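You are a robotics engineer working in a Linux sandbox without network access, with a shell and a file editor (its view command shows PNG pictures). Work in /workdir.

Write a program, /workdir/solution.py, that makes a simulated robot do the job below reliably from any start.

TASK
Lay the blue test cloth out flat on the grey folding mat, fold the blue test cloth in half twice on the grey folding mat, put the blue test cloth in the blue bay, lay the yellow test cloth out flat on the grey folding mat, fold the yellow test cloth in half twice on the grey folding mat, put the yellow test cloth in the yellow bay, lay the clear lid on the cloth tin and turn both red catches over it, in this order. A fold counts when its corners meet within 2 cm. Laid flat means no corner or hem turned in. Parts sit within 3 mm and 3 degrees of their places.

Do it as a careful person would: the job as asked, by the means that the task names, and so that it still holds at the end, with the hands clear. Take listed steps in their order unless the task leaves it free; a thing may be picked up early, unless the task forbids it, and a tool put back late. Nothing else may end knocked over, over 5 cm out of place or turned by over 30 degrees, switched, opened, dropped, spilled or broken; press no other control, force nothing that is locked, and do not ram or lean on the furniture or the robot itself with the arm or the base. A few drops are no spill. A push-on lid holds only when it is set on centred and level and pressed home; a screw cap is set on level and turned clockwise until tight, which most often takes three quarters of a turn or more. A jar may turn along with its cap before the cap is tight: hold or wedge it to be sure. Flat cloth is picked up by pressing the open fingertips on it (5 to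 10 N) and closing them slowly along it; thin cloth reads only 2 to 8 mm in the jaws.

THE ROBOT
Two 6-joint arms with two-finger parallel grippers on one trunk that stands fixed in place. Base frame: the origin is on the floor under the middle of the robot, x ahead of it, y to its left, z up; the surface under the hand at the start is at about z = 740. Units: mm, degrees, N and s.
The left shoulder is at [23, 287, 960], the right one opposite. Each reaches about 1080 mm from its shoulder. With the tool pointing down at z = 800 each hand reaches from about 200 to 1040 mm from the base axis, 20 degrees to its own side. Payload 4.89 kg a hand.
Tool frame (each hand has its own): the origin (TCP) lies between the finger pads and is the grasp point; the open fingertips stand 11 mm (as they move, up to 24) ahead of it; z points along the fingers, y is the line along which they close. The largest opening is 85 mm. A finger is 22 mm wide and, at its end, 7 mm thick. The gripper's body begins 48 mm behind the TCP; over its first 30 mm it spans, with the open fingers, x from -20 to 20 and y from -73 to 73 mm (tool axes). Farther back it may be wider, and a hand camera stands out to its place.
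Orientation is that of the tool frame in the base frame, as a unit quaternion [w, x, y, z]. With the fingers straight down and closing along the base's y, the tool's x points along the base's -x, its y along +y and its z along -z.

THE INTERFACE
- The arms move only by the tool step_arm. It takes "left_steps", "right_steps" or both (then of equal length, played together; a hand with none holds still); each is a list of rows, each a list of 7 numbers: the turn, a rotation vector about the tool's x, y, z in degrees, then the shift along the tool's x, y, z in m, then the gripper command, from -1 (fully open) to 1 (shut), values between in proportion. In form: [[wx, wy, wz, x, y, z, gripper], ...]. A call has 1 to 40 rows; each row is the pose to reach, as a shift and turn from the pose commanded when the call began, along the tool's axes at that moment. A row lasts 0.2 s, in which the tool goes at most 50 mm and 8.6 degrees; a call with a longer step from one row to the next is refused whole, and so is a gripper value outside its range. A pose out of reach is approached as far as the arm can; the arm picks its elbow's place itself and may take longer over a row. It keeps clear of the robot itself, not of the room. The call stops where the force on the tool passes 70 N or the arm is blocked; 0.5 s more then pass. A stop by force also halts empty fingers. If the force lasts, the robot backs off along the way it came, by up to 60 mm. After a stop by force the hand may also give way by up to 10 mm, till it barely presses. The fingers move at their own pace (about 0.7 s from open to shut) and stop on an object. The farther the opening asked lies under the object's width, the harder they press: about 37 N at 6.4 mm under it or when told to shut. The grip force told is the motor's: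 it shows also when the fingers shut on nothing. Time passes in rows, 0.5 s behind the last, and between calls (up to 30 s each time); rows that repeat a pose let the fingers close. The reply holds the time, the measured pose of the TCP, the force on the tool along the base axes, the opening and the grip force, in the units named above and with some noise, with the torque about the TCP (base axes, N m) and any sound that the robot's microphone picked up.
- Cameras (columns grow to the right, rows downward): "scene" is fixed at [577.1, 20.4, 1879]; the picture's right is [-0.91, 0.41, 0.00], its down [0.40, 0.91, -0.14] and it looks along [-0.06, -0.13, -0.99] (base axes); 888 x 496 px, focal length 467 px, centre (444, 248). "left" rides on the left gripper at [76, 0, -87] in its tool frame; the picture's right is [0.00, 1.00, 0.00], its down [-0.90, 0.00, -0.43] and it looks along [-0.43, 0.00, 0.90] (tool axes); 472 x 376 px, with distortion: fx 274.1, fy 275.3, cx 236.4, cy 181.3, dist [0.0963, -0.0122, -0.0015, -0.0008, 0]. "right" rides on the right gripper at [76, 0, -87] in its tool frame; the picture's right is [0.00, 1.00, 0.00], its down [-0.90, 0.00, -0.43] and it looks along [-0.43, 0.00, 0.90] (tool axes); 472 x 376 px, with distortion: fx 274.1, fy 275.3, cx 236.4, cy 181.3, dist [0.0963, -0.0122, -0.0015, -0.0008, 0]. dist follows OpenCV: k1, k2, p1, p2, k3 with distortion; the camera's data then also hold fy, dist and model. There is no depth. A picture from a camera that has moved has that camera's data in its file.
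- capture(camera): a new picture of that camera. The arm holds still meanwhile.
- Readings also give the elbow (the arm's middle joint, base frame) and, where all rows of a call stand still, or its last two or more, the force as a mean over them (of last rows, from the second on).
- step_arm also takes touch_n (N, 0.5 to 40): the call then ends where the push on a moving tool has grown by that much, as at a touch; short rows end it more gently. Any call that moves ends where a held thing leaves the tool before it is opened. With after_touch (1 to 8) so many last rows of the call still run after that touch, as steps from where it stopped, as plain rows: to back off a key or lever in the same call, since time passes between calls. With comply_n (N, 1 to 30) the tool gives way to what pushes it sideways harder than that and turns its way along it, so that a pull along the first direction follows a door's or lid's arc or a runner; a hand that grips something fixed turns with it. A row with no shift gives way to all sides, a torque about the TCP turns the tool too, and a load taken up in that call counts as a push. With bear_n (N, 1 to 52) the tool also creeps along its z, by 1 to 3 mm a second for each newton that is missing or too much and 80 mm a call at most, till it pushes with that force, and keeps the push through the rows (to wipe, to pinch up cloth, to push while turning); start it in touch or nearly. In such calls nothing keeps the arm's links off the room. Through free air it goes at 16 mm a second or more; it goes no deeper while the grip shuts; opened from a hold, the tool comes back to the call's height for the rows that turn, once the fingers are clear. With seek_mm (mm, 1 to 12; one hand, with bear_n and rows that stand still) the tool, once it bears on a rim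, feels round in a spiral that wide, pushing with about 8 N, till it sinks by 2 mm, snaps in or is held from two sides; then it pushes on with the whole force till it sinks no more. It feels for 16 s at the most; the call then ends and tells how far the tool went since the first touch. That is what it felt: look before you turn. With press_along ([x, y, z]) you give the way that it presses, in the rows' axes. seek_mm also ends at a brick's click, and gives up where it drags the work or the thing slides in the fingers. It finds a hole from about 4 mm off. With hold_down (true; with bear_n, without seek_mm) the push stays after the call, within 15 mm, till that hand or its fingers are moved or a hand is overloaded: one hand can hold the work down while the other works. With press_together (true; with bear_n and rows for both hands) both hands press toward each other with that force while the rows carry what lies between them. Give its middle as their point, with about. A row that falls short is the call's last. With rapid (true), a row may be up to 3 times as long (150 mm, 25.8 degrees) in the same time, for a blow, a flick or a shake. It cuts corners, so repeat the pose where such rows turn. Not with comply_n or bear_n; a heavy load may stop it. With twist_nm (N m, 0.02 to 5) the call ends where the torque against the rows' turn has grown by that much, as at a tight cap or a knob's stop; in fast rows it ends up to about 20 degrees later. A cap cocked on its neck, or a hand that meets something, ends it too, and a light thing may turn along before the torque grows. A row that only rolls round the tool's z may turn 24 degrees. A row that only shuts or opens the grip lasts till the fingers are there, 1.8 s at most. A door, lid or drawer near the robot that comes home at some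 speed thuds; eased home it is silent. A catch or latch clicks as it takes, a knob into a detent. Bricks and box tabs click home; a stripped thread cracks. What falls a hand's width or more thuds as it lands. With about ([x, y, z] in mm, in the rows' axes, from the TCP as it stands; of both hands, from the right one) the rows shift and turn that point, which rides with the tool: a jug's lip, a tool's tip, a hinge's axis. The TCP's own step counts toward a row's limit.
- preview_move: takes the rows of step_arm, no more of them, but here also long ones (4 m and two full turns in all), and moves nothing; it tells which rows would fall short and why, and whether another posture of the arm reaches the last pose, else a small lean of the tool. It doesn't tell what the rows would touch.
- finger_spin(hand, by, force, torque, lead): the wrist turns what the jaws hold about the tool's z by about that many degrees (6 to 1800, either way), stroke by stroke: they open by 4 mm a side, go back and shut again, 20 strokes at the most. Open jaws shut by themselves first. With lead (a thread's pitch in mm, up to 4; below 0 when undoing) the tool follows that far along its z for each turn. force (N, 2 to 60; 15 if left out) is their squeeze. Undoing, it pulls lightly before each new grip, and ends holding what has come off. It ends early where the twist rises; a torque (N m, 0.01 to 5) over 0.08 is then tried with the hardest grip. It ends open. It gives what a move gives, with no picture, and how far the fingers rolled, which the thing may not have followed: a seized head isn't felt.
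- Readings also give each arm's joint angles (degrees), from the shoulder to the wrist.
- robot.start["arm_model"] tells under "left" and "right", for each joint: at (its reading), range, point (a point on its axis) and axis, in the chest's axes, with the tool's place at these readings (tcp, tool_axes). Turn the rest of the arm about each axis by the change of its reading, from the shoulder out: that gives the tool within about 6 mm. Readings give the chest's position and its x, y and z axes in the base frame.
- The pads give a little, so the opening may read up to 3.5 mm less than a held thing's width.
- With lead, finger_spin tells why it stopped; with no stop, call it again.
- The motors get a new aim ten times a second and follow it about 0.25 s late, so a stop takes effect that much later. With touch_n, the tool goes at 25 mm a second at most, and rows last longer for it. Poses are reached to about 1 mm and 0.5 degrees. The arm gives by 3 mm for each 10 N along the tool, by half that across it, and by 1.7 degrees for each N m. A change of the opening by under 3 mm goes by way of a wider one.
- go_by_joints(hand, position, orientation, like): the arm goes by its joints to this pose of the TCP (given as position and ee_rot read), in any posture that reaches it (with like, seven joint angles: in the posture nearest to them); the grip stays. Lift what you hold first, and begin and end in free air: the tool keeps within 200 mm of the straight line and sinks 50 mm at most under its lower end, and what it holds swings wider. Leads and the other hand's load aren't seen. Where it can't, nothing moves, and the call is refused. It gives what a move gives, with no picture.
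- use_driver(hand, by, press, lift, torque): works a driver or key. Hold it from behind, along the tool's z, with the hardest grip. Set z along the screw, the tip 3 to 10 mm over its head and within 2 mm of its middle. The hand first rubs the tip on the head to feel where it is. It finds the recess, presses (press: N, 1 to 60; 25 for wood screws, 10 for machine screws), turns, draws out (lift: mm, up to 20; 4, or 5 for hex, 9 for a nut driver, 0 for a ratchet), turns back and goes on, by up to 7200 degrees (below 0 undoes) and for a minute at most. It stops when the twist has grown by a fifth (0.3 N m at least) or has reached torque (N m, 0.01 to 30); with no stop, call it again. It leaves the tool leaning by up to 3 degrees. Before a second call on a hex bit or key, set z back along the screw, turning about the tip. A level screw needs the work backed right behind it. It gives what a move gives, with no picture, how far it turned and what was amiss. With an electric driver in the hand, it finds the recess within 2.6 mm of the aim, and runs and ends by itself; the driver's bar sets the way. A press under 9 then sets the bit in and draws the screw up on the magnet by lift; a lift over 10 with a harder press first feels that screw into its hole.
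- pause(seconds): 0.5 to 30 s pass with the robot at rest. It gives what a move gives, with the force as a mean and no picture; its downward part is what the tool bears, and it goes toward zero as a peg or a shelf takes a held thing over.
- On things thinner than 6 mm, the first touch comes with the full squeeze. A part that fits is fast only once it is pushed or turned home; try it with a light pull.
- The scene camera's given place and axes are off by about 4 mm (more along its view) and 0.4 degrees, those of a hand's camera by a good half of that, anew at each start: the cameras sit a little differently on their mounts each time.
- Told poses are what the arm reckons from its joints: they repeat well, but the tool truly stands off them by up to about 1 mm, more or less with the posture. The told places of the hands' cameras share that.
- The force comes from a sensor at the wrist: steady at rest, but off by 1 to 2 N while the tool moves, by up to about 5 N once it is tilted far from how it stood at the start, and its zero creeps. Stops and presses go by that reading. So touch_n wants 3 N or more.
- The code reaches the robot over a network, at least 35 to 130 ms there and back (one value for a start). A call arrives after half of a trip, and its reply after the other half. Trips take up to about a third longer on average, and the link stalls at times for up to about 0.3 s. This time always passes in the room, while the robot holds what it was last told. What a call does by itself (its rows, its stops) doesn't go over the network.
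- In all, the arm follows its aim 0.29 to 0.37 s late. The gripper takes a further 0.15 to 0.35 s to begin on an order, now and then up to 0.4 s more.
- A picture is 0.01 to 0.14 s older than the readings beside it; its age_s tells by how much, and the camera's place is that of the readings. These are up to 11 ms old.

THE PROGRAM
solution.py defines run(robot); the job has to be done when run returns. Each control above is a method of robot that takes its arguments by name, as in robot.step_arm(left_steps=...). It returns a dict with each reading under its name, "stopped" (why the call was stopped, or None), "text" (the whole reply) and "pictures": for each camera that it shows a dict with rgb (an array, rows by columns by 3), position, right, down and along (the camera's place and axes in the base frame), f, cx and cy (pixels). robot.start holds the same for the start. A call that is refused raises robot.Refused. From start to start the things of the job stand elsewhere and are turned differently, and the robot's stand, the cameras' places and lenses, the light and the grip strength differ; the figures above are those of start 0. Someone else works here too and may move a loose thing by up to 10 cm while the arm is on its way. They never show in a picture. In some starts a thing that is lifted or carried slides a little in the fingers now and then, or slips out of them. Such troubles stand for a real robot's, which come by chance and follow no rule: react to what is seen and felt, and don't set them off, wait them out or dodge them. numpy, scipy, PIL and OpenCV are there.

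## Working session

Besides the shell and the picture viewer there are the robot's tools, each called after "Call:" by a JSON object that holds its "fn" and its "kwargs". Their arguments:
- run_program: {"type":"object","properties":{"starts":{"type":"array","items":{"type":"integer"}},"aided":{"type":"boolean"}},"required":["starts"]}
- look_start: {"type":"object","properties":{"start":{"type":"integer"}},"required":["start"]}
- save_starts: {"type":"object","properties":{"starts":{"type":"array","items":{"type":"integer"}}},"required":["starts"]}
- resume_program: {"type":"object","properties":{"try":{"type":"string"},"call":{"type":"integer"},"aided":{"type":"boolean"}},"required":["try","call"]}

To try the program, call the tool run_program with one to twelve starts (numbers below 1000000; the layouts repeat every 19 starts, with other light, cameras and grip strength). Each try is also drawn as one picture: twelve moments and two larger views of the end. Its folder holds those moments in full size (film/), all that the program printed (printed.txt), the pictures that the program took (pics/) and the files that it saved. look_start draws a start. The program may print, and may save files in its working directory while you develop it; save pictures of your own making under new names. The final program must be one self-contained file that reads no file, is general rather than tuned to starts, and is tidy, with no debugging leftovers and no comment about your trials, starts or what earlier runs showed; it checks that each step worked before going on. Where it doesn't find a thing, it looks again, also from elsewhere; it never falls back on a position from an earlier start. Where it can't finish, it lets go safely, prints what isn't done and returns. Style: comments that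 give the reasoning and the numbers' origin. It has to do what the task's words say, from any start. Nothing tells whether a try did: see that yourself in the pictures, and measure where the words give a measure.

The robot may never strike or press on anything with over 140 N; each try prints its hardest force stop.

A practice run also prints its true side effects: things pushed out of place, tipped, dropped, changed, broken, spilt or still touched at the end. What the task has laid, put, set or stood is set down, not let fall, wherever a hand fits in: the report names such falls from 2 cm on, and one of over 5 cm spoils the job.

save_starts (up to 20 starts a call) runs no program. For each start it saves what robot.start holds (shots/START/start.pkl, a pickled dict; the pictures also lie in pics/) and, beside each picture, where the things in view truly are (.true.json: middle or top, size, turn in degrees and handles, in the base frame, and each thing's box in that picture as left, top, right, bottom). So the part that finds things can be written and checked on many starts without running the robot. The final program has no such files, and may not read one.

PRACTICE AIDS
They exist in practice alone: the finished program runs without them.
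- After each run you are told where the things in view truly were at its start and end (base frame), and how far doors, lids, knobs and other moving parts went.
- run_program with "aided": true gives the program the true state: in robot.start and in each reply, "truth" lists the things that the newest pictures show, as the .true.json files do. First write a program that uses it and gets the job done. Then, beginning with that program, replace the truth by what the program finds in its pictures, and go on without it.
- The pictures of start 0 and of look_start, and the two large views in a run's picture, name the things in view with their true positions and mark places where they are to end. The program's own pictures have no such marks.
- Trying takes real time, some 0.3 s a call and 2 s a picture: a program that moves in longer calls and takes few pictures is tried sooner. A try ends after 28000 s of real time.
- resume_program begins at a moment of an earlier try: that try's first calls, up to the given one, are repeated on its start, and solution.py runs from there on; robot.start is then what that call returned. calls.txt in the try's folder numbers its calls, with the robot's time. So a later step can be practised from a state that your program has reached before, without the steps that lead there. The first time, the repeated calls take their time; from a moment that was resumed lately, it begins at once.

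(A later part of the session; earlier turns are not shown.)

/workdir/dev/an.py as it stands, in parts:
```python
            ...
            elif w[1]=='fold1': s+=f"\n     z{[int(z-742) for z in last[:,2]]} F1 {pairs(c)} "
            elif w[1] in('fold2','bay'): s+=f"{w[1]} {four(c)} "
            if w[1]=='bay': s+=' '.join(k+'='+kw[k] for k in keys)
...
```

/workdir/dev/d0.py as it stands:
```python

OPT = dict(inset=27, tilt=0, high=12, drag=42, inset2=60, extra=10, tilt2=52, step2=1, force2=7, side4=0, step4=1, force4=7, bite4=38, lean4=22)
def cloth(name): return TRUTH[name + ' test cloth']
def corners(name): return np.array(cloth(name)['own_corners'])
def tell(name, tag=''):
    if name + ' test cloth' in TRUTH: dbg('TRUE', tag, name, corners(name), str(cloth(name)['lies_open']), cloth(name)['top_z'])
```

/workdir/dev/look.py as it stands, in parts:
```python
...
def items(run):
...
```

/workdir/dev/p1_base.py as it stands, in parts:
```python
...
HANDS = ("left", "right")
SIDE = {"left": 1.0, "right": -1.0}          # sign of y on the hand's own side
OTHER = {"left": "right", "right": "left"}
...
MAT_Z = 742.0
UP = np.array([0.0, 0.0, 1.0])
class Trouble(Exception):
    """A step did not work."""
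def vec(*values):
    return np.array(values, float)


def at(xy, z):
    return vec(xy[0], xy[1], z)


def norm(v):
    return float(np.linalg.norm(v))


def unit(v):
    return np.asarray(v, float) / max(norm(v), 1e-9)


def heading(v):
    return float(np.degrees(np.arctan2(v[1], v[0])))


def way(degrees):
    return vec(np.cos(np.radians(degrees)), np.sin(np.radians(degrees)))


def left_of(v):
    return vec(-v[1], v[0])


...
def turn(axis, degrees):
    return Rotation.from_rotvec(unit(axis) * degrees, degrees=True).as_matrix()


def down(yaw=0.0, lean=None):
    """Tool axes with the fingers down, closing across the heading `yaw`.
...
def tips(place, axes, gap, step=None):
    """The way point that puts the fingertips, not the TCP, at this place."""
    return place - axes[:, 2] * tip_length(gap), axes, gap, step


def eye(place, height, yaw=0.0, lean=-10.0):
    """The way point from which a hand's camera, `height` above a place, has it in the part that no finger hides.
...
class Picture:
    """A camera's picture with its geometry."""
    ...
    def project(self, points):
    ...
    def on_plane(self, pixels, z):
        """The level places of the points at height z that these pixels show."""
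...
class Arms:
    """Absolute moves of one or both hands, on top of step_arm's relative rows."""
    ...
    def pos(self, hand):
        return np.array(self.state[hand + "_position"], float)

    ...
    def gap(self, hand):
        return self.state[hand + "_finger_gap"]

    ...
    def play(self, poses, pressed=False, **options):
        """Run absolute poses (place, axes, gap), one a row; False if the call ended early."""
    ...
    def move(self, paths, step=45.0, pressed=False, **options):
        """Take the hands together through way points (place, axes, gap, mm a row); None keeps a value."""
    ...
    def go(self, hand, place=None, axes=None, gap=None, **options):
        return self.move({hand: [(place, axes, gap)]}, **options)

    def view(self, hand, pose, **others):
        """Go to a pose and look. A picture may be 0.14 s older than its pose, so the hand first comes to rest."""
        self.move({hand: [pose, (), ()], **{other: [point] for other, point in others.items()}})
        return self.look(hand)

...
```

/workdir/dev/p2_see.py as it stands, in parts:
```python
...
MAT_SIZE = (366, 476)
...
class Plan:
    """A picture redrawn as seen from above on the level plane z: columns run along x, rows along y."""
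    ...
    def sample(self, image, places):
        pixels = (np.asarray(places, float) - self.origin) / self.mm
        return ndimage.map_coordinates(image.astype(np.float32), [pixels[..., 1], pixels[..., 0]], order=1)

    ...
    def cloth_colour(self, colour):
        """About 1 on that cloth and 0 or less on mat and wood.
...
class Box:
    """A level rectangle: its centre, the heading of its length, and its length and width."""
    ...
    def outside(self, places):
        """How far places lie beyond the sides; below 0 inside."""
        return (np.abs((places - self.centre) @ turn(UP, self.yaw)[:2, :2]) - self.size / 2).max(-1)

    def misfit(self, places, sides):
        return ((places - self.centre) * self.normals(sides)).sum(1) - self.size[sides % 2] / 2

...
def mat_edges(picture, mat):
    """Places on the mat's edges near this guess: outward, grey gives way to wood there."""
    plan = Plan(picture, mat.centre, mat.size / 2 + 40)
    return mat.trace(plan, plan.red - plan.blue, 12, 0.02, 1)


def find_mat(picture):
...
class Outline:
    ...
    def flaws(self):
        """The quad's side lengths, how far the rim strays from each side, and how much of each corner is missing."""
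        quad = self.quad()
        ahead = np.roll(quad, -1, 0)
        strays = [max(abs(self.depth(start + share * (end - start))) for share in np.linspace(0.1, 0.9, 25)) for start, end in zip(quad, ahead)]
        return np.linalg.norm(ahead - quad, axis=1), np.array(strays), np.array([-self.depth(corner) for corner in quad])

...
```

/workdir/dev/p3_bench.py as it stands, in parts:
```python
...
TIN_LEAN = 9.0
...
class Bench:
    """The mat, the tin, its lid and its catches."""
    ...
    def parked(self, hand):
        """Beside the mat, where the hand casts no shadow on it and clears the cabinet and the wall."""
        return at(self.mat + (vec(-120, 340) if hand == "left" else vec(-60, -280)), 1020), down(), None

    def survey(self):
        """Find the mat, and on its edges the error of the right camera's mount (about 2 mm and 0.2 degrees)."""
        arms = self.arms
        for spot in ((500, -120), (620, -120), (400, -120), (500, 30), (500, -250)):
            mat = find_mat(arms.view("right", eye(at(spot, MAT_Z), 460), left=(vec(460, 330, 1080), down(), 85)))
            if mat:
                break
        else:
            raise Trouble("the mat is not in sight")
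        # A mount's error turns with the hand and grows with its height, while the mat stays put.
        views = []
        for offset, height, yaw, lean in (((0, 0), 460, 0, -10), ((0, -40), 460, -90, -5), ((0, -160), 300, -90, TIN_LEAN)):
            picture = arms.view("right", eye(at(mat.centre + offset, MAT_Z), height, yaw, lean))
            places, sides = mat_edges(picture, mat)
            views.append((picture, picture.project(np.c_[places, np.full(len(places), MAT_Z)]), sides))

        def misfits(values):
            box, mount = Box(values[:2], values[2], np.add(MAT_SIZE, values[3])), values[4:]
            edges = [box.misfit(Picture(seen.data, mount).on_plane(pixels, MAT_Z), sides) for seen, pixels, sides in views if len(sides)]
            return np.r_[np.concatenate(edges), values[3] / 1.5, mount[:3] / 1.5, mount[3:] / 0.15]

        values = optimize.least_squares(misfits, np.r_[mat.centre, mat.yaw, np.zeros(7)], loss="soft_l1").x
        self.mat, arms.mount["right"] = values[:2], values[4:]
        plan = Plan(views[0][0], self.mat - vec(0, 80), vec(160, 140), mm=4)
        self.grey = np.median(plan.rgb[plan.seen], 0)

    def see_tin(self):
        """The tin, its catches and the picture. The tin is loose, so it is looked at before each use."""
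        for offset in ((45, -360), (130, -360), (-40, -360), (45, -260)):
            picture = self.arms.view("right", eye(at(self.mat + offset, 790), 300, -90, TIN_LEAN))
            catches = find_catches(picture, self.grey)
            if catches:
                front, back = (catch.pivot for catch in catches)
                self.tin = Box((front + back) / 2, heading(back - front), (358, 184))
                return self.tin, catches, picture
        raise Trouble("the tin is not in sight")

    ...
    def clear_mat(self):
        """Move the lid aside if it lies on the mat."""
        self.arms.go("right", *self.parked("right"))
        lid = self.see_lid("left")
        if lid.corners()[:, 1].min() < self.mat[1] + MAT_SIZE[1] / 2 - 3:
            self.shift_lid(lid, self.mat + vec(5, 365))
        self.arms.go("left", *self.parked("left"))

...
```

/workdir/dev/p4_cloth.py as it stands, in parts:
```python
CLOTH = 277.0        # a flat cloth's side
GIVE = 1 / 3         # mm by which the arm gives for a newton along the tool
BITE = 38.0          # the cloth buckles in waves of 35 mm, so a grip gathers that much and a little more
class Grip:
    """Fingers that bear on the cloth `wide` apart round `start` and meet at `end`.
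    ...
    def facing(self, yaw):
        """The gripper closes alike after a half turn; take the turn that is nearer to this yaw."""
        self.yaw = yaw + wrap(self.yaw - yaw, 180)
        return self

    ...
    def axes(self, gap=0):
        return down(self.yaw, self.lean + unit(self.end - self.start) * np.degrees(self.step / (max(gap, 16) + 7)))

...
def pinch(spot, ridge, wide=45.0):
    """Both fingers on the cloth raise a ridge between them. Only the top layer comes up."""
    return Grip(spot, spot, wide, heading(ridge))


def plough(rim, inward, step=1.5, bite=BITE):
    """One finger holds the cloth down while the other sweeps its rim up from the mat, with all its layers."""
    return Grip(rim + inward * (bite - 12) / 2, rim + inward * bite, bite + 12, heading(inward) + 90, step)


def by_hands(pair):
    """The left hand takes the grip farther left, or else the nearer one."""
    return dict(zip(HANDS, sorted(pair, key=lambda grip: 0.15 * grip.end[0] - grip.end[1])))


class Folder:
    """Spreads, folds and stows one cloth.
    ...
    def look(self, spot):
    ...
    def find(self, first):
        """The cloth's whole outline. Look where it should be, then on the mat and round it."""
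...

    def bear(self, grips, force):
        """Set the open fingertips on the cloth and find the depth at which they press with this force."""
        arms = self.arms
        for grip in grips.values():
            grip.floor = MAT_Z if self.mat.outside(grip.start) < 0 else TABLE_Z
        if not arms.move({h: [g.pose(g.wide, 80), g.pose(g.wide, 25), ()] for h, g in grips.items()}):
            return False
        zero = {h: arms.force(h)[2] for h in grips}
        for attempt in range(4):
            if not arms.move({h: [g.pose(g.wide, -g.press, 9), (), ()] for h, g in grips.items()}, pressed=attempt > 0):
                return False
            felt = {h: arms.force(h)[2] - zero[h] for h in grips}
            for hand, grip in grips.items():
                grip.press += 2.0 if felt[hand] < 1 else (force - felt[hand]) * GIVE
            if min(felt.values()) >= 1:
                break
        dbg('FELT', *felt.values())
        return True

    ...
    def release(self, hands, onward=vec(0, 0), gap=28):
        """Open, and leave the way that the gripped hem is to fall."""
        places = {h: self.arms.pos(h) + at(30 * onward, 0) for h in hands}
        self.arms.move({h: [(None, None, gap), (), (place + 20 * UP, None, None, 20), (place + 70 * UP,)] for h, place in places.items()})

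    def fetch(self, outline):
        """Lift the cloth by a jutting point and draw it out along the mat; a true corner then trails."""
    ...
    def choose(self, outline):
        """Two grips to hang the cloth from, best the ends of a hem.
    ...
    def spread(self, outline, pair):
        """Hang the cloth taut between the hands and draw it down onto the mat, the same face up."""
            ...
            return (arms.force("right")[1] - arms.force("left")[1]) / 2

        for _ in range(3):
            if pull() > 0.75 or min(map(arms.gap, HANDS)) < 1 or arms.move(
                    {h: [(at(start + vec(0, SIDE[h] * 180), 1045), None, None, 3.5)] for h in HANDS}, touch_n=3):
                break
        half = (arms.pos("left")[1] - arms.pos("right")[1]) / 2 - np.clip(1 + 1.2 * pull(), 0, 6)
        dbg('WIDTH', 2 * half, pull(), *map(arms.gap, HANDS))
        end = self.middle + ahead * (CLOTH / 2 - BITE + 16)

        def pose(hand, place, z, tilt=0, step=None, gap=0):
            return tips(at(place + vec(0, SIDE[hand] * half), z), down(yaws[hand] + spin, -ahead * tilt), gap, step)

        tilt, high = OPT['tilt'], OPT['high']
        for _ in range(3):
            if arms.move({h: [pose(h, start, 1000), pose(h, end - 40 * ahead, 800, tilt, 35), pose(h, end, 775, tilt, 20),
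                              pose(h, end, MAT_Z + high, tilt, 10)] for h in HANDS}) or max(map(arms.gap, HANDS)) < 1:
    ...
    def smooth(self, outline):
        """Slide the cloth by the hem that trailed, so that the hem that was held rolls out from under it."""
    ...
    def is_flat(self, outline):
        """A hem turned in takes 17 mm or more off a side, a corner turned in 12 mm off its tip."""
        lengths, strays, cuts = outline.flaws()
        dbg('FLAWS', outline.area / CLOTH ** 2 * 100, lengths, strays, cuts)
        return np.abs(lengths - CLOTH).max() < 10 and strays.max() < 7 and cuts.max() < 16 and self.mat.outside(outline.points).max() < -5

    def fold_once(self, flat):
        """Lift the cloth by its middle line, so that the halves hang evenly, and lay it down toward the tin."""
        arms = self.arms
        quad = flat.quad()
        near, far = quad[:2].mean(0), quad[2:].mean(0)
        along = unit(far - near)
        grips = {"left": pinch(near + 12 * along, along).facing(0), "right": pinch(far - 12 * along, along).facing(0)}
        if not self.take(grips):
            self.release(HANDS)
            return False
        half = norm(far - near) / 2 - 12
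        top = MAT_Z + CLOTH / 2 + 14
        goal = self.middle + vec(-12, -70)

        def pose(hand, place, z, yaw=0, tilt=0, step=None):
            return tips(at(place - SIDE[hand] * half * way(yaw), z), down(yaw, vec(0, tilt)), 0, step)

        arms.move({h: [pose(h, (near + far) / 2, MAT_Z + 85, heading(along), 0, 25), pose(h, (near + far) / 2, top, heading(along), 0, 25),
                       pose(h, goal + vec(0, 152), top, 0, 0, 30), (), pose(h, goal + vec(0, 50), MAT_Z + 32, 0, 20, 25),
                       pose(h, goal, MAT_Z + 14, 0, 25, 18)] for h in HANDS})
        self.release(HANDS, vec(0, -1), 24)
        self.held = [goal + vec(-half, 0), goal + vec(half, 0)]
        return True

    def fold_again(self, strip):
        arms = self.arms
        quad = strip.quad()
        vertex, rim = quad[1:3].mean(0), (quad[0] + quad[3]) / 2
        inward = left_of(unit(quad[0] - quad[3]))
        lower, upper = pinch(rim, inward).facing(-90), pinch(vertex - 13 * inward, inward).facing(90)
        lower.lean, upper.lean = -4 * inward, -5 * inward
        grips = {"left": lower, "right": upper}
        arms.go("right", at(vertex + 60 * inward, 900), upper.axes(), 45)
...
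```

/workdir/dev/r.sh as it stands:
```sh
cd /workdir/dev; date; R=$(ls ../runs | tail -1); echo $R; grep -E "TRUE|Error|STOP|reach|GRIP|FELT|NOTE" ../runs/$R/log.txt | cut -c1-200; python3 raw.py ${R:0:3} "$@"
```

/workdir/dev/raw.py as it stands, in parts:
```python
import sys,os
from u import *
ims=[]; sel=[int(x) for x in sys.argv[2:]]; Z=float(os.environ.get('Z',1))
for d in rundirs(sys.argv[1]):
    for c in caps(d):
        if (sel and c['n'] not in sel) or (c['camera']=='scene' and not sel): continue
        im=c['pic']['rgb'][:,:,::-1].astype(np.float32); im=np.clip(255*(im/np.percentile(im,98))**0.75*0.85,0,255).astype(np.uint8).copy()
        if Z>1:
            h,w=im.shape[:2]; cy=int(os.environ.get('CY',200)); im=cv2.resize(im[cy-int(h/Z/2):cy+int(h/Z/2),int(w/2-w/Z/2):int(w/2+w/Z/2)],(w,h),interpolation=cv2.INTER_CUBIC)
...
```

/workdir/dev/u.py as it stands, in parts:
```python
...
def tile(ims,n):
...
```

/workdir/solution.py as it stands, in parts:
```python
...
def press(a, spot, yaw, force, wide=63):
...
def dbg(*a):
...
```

Call:
{"fn": "resume_program", "kwargs": {"try": "050_start18", "call": 79, "aided": true}}

```text
start 18: the program ran to its end; ended at 247 s after 43 calls; force stops 0; side effects: pressed on wallx+ with the arm or base; picture: runs/051_start18/film.png
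truly, at the start (base frame, mm): blue test cloth middle [913.0, 60.0, 757.0], its own corners [[839.0, 50.0, 741.0], [846.0, -21.0, 741.0], [952.0, -51.0, 741.0], [1021.0, 142.0, 749.0]], 34% lying open; grey folding mat top [545.0, -82.0, 742.0], turned -90.0 degrees; blue bay top [500.0, -442.0, 744.0], turned -90.0 degrees; yellow test cloth middle [882.0, -204.0, 759.0], its own corners [[863.0, -153.0, 741.0], [835.0, -242.0, 747.0], [938.0, -316.0, 741.0], [945.0, -177.0, 741.0]], 27% lying open; yellow bay top [680.0, -442.0, 744.0], turned -90.0 degrees; clear tin lid middle [670.0, 304.0, 757.0], turned -94.0 degrees; front turn catch middle [398.0, -438.0, 800.0], turned to -0.0 degrees (shut 0.0, open 90.0); cloth tin middle [590.0, -442.0, 765.0], turned -90.0 degrees; back turn catch middle [782.0, -438.0, 800.0], turned to 0.0 degrees (shut 0.0, open 90.0)
truly, at the end (base frame, mm): blue test cloth middle [635.0, -200.0, 751.0], its own corners [[670.0, -148.0, 743.0], [678.0, -145.0, 743.0], [690.0, -121.0, 743.0], [697.0, -151.0, 756.0]], 25% lying open; grey folding mat top [545.0, -82.0, 742.0], turned -90.0 degrees; blue bay top [500.0, -442.0, 744.0], turned -90.0 degrees; yellow test cloth middle [882.0, -204.0, 759.0], its own corners [[863.0, -153.0, 741.0], [835.0, -242.0, 747.0], [938.0, -316.0, 741.0], [945.0, -177.0, 741.0]], 27% lying open; yellow bay top [680.0, -442.0, 744.0], turned -90.0 degrees; clear tin lid middle [670.0, 304.0, 757.0], turned -94.0 degrees; back turn catch middle [782.0, -438.0, 800.0], turned to 0.0 degrees (shut 0.0, open 90.0); cloth tin middle [590.0, -442.0, 765.0], turned -90.0 degrees
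truly, parts that move: front turn catch turns from 0 (shut) to 90 (open) degrees: -0 at the start, -0 to -0 on the way, -0 at the end; back turn catch turns from 0 (shut) to 90 (open) degrees: 0 at the start, 0 to 0 on the way, 0 at the end
```

```bash
cd /workdir/dev; ./r.sh
```

```text
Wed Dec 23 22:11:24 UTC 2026
051_start18
TRUE fold1 blue [[401.0, -35.0, 754.0], [397.0, -34.0, 755.0], [669.0, -30.0, 743.0], [663.0, -40.0, 756.0]] 0.51 760.0
[4 5s t=173.8] step_arm 19  r:[538.8, -280.4, 915.9] F[-1.4, 0.1, 0.0] T[0.04, -0.13] g84.9/0.1 STOP stopped in row 16 (right hand): the arm was blocked (forearm on someth | the right forearm leant on
TRUE before blue [[401.0, -35.0, 754.0], [397.0, -34.0, 755.0], [669.0, -30.0, 743.0], [663.0, -40.0, 756.0]] 0.51 760.0
NOTE [-1.2, -0.2, 2.9]
NOTE [-1.5, -0.6, 3.6]
[10 26s t=184.9] step_arm 9  r:[544.9, -282.5, 859.2] F[-1.2, 0.0, 0.0] T[0.04, -0.11] g84.9/0.0 STOP stopped in row 8 (right hand): the arm was blocked (forearm on somethi | the right forearm leant o
TRUE pressed blue [[401.0, -35.0, 754.0], [397.0, -34.0, 754.0], [669.0, -30.0, 743.0], [663.0, -40.0, 756.0]] 0.52 756.0
NOTE [-0.9, -0.5, 3.1]
NOTE [-0.8, -0.3, 3.6]
NOTE [-1.4, -0.3, 5.6]
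NOTE [-1.0, -0.8, 4.9]
[20 70s t=201.8] step_arm 9  r:[553.1, -287.7, 858.7] F[-0.7, 0.0, -0.3] T[0.07, -0.07] g84.9/0.2 STOP stopped in row 8 (right hand): the arm was blocked (forearm on somethi | the right forearm leant 
TRUE pressed blue [[401.0, -35.0, 754.0], [397.0, -33.0, 754.0], [669.0, -30.0, 743.0], [663.0, -40.0, 756.0]] 0.52 756.0
TRUE fold1 blue [[401.0, -35.0, 754.0], [397.0, -33.0, 754.0], [669.0, -30.0, 743.0], [663.0, -40.0, 756.0]] 0.52 756.0
FELT 5.8
TRUE borne blue [[401.0, -35.0, 754.0], [397.0, -33.0, 754.0], [669.0, -30.0, 743.0], [663.0, -40.0, 756.0]] 0.52 756.0
TRUE drag blue [[407.0, -35.0, 755.0], [399.0, -35.0, 758.0], [669.0, -30.0, 743.0], [659.0, -47.0, 756.0]] 0.52 758.0
FELT 6.3
GRIP 2.5 1.9
TRUE z70 blue [[454.0, -34.0, 751.0], [447.0, -28.0, 756.0], [617.0, -17.0, 743.0], [612.0, -44.0, 756.0]] 0.35 830.0
TRUE hang blue [[709.0, -146.0, 776.0], [706.0, -137.0, 772.0], [745.0, -122.0, 771.0], [758.0, -154.0, 780.0]] 0.12 908.0
TRUE fold2 blue [[670.0, -148.0, 743.0], [678.0, -145.0, 743.0], [690.0, -121.0, 743.0], [697.0, -151.0, 756.0]] 0.25 769.0
```

View /workdir/dev/v/s.jpg

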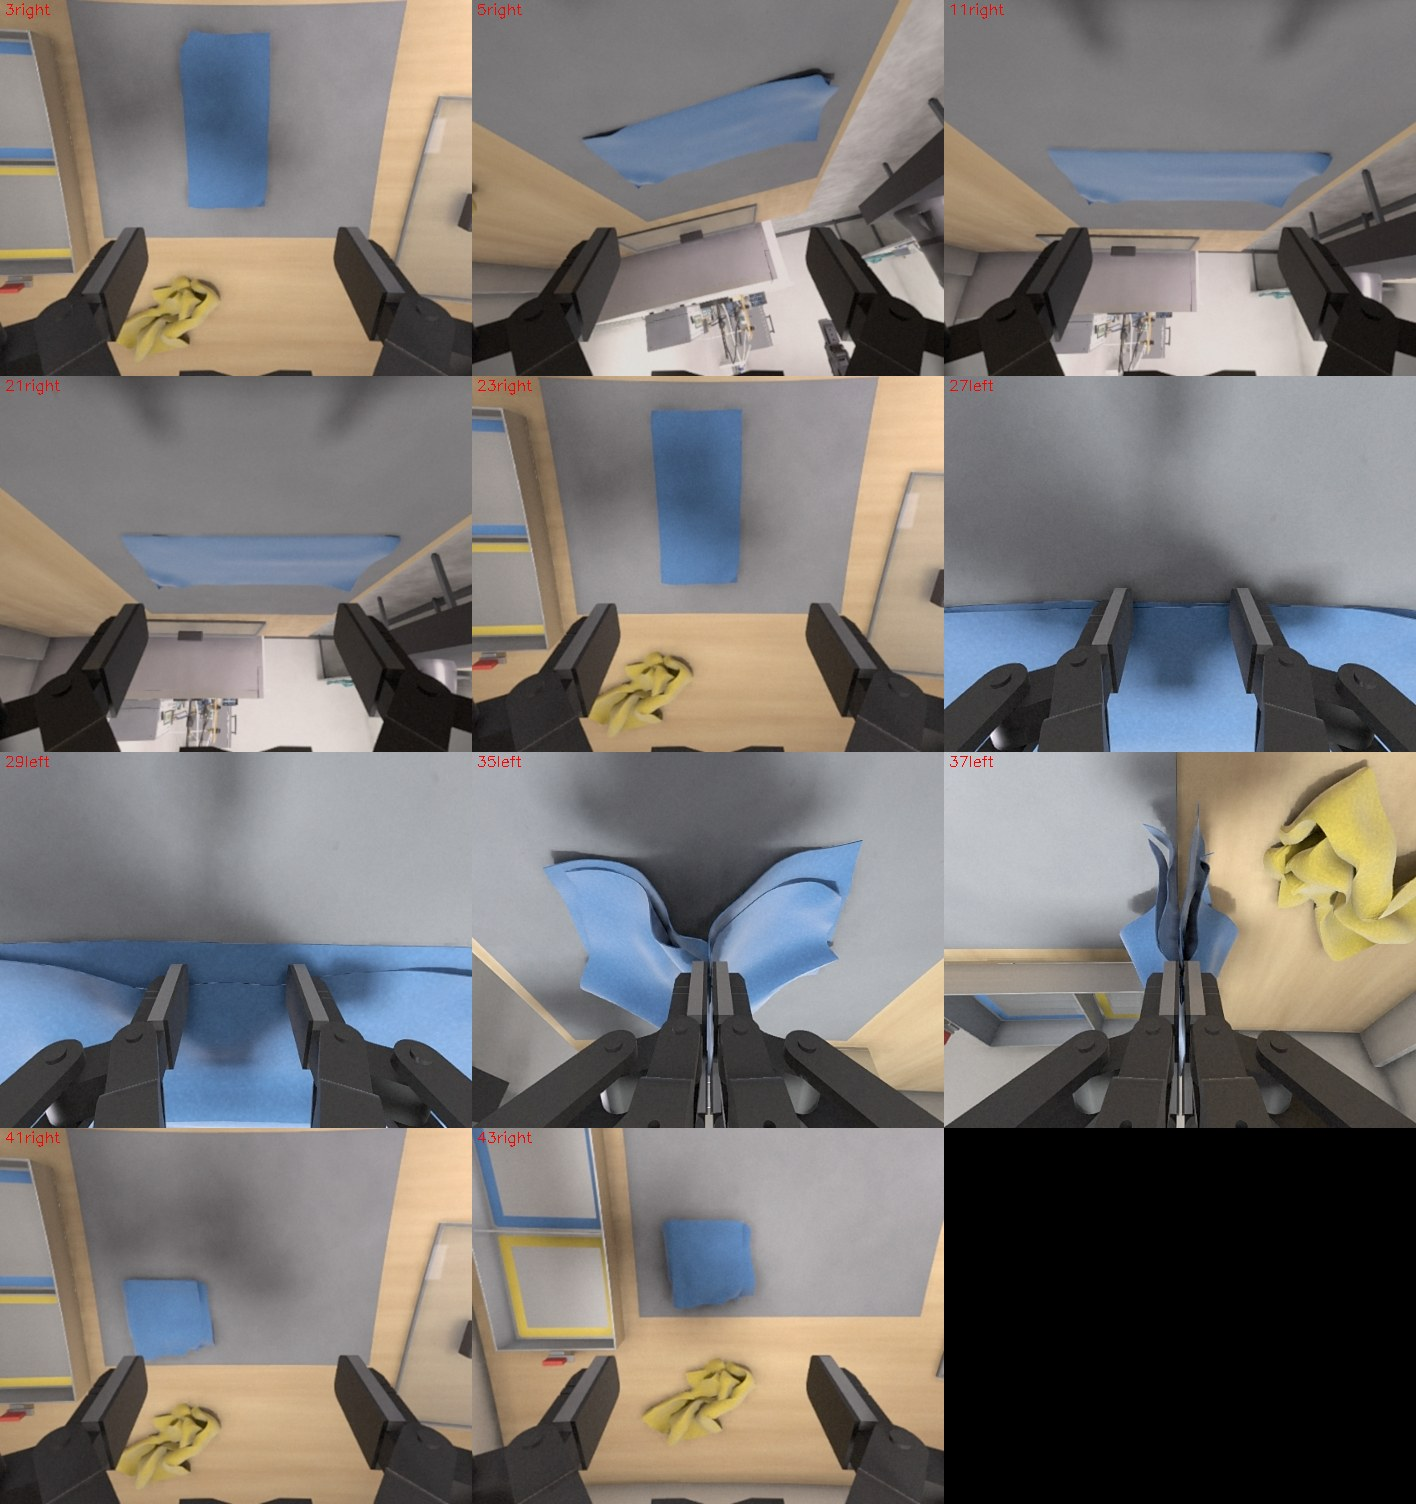

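```bash
cd /workdir/dev; cp p4_cloth.py p4_050.py; cp p3_bench.py p3_050.py; python3 - <<'E'
s=open('p3_bench.py').read()
a=s.index('    def survey(self):'); b=s.index('    def see_tin(self):')
s=s[:a]+'''    def survey(self):
        """Find the mat, and on its edges the errors of the hand cameras' mounts (about 2 mm and 0.2 degrees)."""
        arms = self.arms
        for spot in ((500, -120), (620, -120), (400, -120), (500, 30), (500, -250)):
            mat = find_mat(arms.view("right", eye(at(spot, MAT_Z), 460), left=(vec(460, 330, 1080), down(), 85)))
            if mat:
                break
        else:
            raise Trouble("the mat is not in sight")
        self.mat = mat.centre
        # A mount's error turns with the hand and grows with its height, while the mat stays put.
        views = []
        for hand, offset, height, yaw, lean in (("right", (0, 0), 460, 0, -10), ("right", (0, -40), 460, -90, -5),
                                                ("right", (0, -160), 300, -90, TIN_LEAN), ("left", (0, 120), 420, -90, -5),
                                                ("left", (-110, 238), 190, -90, 15)):
            picture = arms.view(hand, eye(at(mat.centre + offset, MAT_Z), height, yaw, lean), **{OTHER[hand]: self.parked(OTHER[hand])})
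            places, sides = mat_edges(picture, mat)
            views.append((hand, picture, picture.project(np.c_[places, np.full(len(places), MAT_Z)]), sides))

        def misfits(values):
            box, mounts = Box(values[:2], values[2], np.add(MAT_SIZE, values[3])), dict(zip(HANDS, values[4:].reshape(2, 6)))
            edges = [box.misfit(Picture(seen.data, mounts[hand]).on_plane(pixels, MAT_Z), sides)
                     for hand, seen, pixels, sides in views if len(sides)]
            return np.r_[np.concatenate(edges), values[3] / 1.5, values[4:] / np.tile(np.repeat((1.5, 0.15), 3), 2)]

        values = optimize.least_squares(misfits, np.r_[mat.centre, mat.yaw, np.zeros(13)], loss="soft_l1").x
        self.mat = values[:2]
        arms.mount.update(zip(HANDS, values[4:].reshape(2, 6)))
        dbg('MOUNT', *[np.round(v, 2).tolist() for v in (values[4:10], values[10:])], [len(v[3]) for v in views])
        plan = Plan(views[0][1], self.mat - vec(0, 80), vec(160, 140), mm=4)
        self.grey = np.median(plan.rgb[plan.seen], 0)
        arms.go("left", *self.parked("left"))

'''+s[b:]
open('p3_bench.py','w').write(s)

s=open('p4_cloth.py').read()
a=s.index('def plough('); b=s.index('def by_hands')
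s=s[:a]+'''def plough(rim, inward):
    """One finger holds the cloth down while the other, set on its rim, pushes up a ridge."""
    on = OPT['on']
    return Grip(rim + inward * (on + 20), rim + inward * (on + 40), 40, heading(inward) + 90, 1.0)


'''+s[b:]
s=s.replace("CLOTH / 2 - BITE + 16","CLOTH / 2 - 28")
s=s.replace('''pose(h, goal + vec(0, 152), top, 0, 0, 30), (), pose(h, goal + vec(0, 50), MAT_Z + 32, 0, 20, 25),
                       pose(h, goal, MAT_Z + 14, 0, 25, 18)] for h in HANDS})''','''pose(h, goal + vec(0, 165), top, 0, 0, 30), pose(h, goal + vec(0, 165), MAT_Z + 130),
                       pose(h, goal + vec(0, 105), MAT_Z + 100, 0, 12, 25), pose(h, goal + vec(0, 40), MAT_Z + 32, 0, 22, 25),
                       pose(h, goal, MAT_Z + 14, 0, 25, 18)] for h in HANDS})''')
a=s.index('    def fold_again(self, strip):')
s=s[:a]+'''    def press(self, first, last, shares, depth):
        """Press a crease flat, so that it stays where it is. It runs counterclockwise between two corners."""
        along = unit(last - first)
        path = []
        for share in shares:
            spot = first + share * (last - first) + 9 * left_of(along)
            grip = Grip(spot, spot, 63, heading(along) + 90).facing(45)
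            path += [grip.pose(63, 34), grip.pose(63, 8, 14), grip.pose(63, depth, 5), (), grip.pose(63, 34, 20)]
        self.arms.move({"right": [(path[0][0] + 50 * UP, *path[0][1:])] + path})

    def hem_offsets(self, rim, inward):
        """How far inside a guess the outermost hem lies at each of the left hand's fingers, as its camera sees it."""
        plan = Plan(self.arms.look("left"), rim, vec(60, 60), z=MAT_Z + 2, mm=0.5, grey=self.bench.grey)
        depths = np.arange(-25, 30, 0.5)
        # The fingers hide their own places, so the hem is traced on both sides of each.
        lines = rim + np.outer((-38, -14, 14, 38), left_of(inward))[:, None] + np.outer(depths, inward)
        colour = plan.sample(cv2.GaussianBlur(plan.cloth_colour(self.colour), (0, 0), 2), lines)
        found = depths[np.argmax(colour > 0.5, axis=1)]
        dbg('HEM', found)
        return found.reshape(2, 2).mean(1)

    def fold_again(self, strip):
        arms = self.arms
        quad = strip.quad()
        vertex, rim = quad[1:3].mean(0), (quad[0] + quad[3]) / 2
        inward = left_of(unit(quad[0] - quad[3]))
        lower, upper = pinch(rim, inward).facing(-90), pinch(vertex - 13 * inward, inward).facing(90)
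        lower.lean, upper.lean = -OPT['back2'] * inward, -5 * inward
        grips = {"left": lower, "right": upper}
        arms.move({"right": [(at(vertex + 60 * inward, 900), upper.axes(), 45)], "left": [lower.pose(45, 100), lower.pose(45, 25), (), ()]})
        rim = rim + self.hem_offsets(rim, inward).mean() * inward
        tell(self.colour, 'hover')
        margin = OPT['margin']
        land = 0.4 * margin

        def shifted(edge, lean):
            lower.start = lower.end = rim + (edge + 11 * np.cos(np.radians(lean))) * inward
            lower.lean = lean * inward
            return lower.pose(lower.wide, -lower.press, 4)

        edge = land - margin
        lower.press = 0.0
        shifted(edge, -OPT['back2'])
        self.bear({"left": lower}, OPT['light'], 25)
        goal = land
        for _ in range(4):
            arms.move({"left": [shifted(edge, -OPT['back2']), shifted(goal, -OPT['back2']), (), ()]}, pressed=True)
            edge, goal = goal, self.hem_offsets(rim, inward).max() + land
            tell(self.colour, 'drag')
            if goal < edge + 1.2:
                break
        rock = shifted(edge, 0)
        lower.press += 1.5 + (5 - OPT['light']) * GIVE
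        arms.move({"left": [rock, shifted(edge, OPT['lean2']), ()]}, pressed=True)
        arms.look("left"); tell(self.colour, 'rock')
        self.bear({"right": upper}, 8)
        shares = [*np.linspace(1, 0, 7), 0, 0]
        arms.play({h: [g.pose(g.wide * now, -g.press * min(1, 0.3 + 4 * now))[:2] + (g.wide * then,) for now, then in zip(shares, shares[1:])]
                   for h, g in grips.items()}, pressed=True)
        dbg('GRIP', *[arms.gap(h) for h in grips], 'edge', edge)
        if min(map(arms.gap, HANDS)) < 1:
            arms.look("left"); tell(self.colour, 'empty')
            shares = [*np.linspace(0, 1, 7), 1, 1]
            arms.play({h: [g.pose(g.wide * now, -g.press * min(1, 0.3 + 4 * now))[:2] + (g.wide * then,) for now, then in zip(shares, shares[1:])]
                       for h, g in grips.items()}, pressed=True)
            arms.move({h: [g.pose(g.wide, 80, 20)] for h, g in grips.items()}, pressed=True)
            return False
        middle, half = (lower.end + upper.end) / 2, norm(lower.end - upper.end) / 2
        onward = vec(self.sense, 0)
        goal = vec(self.mat.centre[0] + (25 if self.sense < 0 else 0), max(self.mat.centre[1] - 120, -250))

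        def pose(hand, place, z, yaw=90, tilt=0, step=None, gap=0):
            lean = -way(yaw) * (grips[hand].lean @ inward) - onward * tilt
            return tips(at(place + SIDE[hand] * half * way(yaw), MAT_Z + z), down(-SIDE[hand] * 90 + yaw - 90, lean), gap, step)

        yaw, tilt = heading(-inward), OPT['tilt2']
        arms.move({h: [pose(h, middle, 70, yaw, 0, 20), pose(h, middle, 148, yaw, 0, 20), pose(h, goal - 160 * onward, 148, 90, 0, 30),
                       pose(h, goal - 160 * onward, 130), ()] for h in HANDS}, pressed=True)
        arms.look("left"); tell(self.colour, 'hang')
        arms.move({h: [pose(h, goal - 102 * onward, 100, 90, 0.5 * tilt, 25), pose(h, goal - 38 * onward, 32, 90, 0.9 * tilt, 25),
                       pose(h, goal, 15, 90, tilt, 18)] for h in HANDS})
        self.release(HANDS, 0.5 * onward, 24)
        self.held = [goal + vec(0, -half), goal + vec(0, half)]
        return True

    def stow(self, packet, bay):
        arms = self.arms
        onward = vec(self.sense, 0)
        for attempt in range(3):
            spot = self.held[0] + vec(0, -2 + 5 * attempt) - 6 * attempt * onward
            grip = Grip(spot + 12 * onward, spot, 50, 90).facing(90)
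            grip.lean = -onward * 18
            arms.move({"right": [grip.pose(50, 80), grip.pose(50, 20), grip.pose(50, 2, 9), ()]})
            shares = [*np.linspace(1, 0, 6), 0, 0]
            arms.play({"right": [grip.pose(50 * now, 2 + 2 * (1 - now))[:2] + (50 * then,) for now, then in zip(shares, shares[1:])]})
            dbg('GRIP', arms.gap("right"))
            if arms.gap("right") > 1:
                break
            arms.go("right", *grip.pose(0, 60)[:2])
        diagonal = turn(UP, bay.yaw)[:2, :2] @ vec(self.sense, -1)

        def pose(place, z, lean, spin=0, step=25, gap=0):
            return tips(at(place, z), down(90 + bay.yaw - self.sense * spin, vec(0, -lean)), gap, step)

        end, spin = bay.centre + diagonal * vec(60, 58), OPT['spin4']
        if OPT['stow'] == 'hang':
            entry = bay.centre - 105 * diagonal
            arms.move({"right": [pose(spot - 25 * diagonal, MAT_Z + 90, 20), pose(spot - 55 * diagonal, MAT_Z + 190, 35),
                                 pose(entry, MAT_Z + 225, 35, spin), (), ()]})
            arms.look("right"); tell(self.colour, 'entry')
            arms.move({"right": [pose(bay.centre - 55 * diagonal, MAT_Z + 180, 30, spin), pose(end - 25 * diagonal, 790, 23, spin), pose(end, 760, 23, spin, 12), ()]})
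        else:
            entry = bay.centre - vec(100, 92) * diagonal
            arms.move({"right": [pose(spot + 0.15 * (entry - spot), MAT_Z + 70, 10), pose(entry, MAT_Z + 120, 20, spin), ()]})
            arms.look("right"); tell(self.colour, 'entry')
            arms.move({"right": [pose(bay.centre - vec(25, 5) * diagonal, MAT_Z + 90, 20, spin), pose(end - vec(22, 10) * diagonal, 778, 23, spin, 18), pose(end, 760, 23, spin, 12), ()]})
        place = arms.pos("right")
        arms.move({"right": [(None, None, 22), (), (place + 30 * UP, None, None, 12), (place + vec(0, 50, 130),)]})
        return True
'''
s=s.replace("def bear(self, grips, force):","def bear(self, grips, force, above=80):").replace("[g.pose(g.wide, 80), g.pose(g.wide, 25), ()] for h, g in grips.items()}):\n            return False\n        zero","[g.pose(g.wide, above), g.pose(g.wide, 25), ()] for h, g in grips.items()}):\n            return False\n        zero")
open('p4_cloth.py','w').write(s)
E
cat > f1.py <<'E'
def run(robot):
    a = Arms(robot); b = Bench(a)
    rng = np.random.default_rng(int(abs(a.pos('right').sum() * 100) + 1000 * robot.start['pictures']['scene']['f']))
    pick = lambda *v: v[rng.integers(len(v))]
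    b.survey(); b.see_tin(); b.clear_mat()
    for colour, off, sx in (('blue', (315, 140), -90), ('yellow', (340, -130), 90)):
        f = Folder(a, b, colour); f.random = rng
        OPT.update(on=pick(4, 9), margin=pick(7, 10), light=pick(2, 3.5), back2=pick(4, 8), lean2=30, tilt2=25, press1=pick(0, 1), press2=pick(0, 1),
                   stow=pick('hang', 'drag'), spin4=pick(0, 25))
        if OPT['stow'] == 'hang': f.sense = 1
        o = f.find(b.mat + off)
        for it in range(8):
            tell(colour, f'it{it}')
            flat = f.is_flat(o)
            if not flat and o.area > 0.86 * CLOTH ** 2 and len(f.held) == 2:
                f.smooth(o); o = f.find(f.middle); tell(colour, 'smooth'); flat = f.is_flat(o)
            if flat or it == 7: break
            OPT.update(pick(dict(tilt=0, high=12), dict(tilt=-12, high=9)), inset=27)
            pair = f.choose(o) if f.mat.outside(o.centre) < 0 else None
            if pair: f.spread(o, pair)
            else: f.fetch(o)
            o = f.find(f.middle)
        dbg('KW', *[f'{k}={v}' for k, v in OPT.items()])
        if o.area < 0.9 * CLOTH ** 2: return
        for k in range(2):
            ok = f.fold_once(o); o = f.find(f.middle); tell(colour, 'fold1'); dbg('QUAD', o.quad(), *o.flaws())
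            if ok: break
        if OPT['press1']:
            q = o.quad(); f.press(q[1], q[2], (0.25, 0.75, 0.38, 0.62), -1); o = f.find(f.middle); tell(colour, 'press1')
        for k in range(3):
            ok = f.fold_again(o); o = f.find(f.middle)
            if ok: break
        tell(colour, 'fold2'); dbg('QUAD', o.quad(), *o.flaws())
        if OPT['press2']:
            q = o.quad()
            if f.sense > 0: f.press(q[2], q[3], (0.68,), 1); f.press(q[1], q[2], (0.32,), 1)
            else: f.press(q[0], q[1], (0.32,), 1); f.press(q[1], q[2], (0.68,), 1)
            o = f.find(f.middle); tell(colour, 'press2')
        tin = b.see_tin()[0]; bay = Box(tin.centre + sx * way(tin.yaw), tin.yaw, (174, 174))
        f.stow(o, bay)
        b.see_tin(); tell(colour, 'bay'); dbg('BAY', bay.centre, b.tin.centre - tin.centre)
E
sed -i "s/elif w\[1\] in('fold2','bay')/elif w[1]=='press1': s+=f'P {pairs(c)} '\n            elif w[1] in('fold2','press2','bay')/" an.py
./mk.sh p1_base.py p2_see.py p3_bench.py p4_cloth.py d0.py f1.py; python3 -m pyflakes ../solution.py 2>/dev/null | head
```

```text
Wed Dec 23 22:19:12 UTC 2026
```

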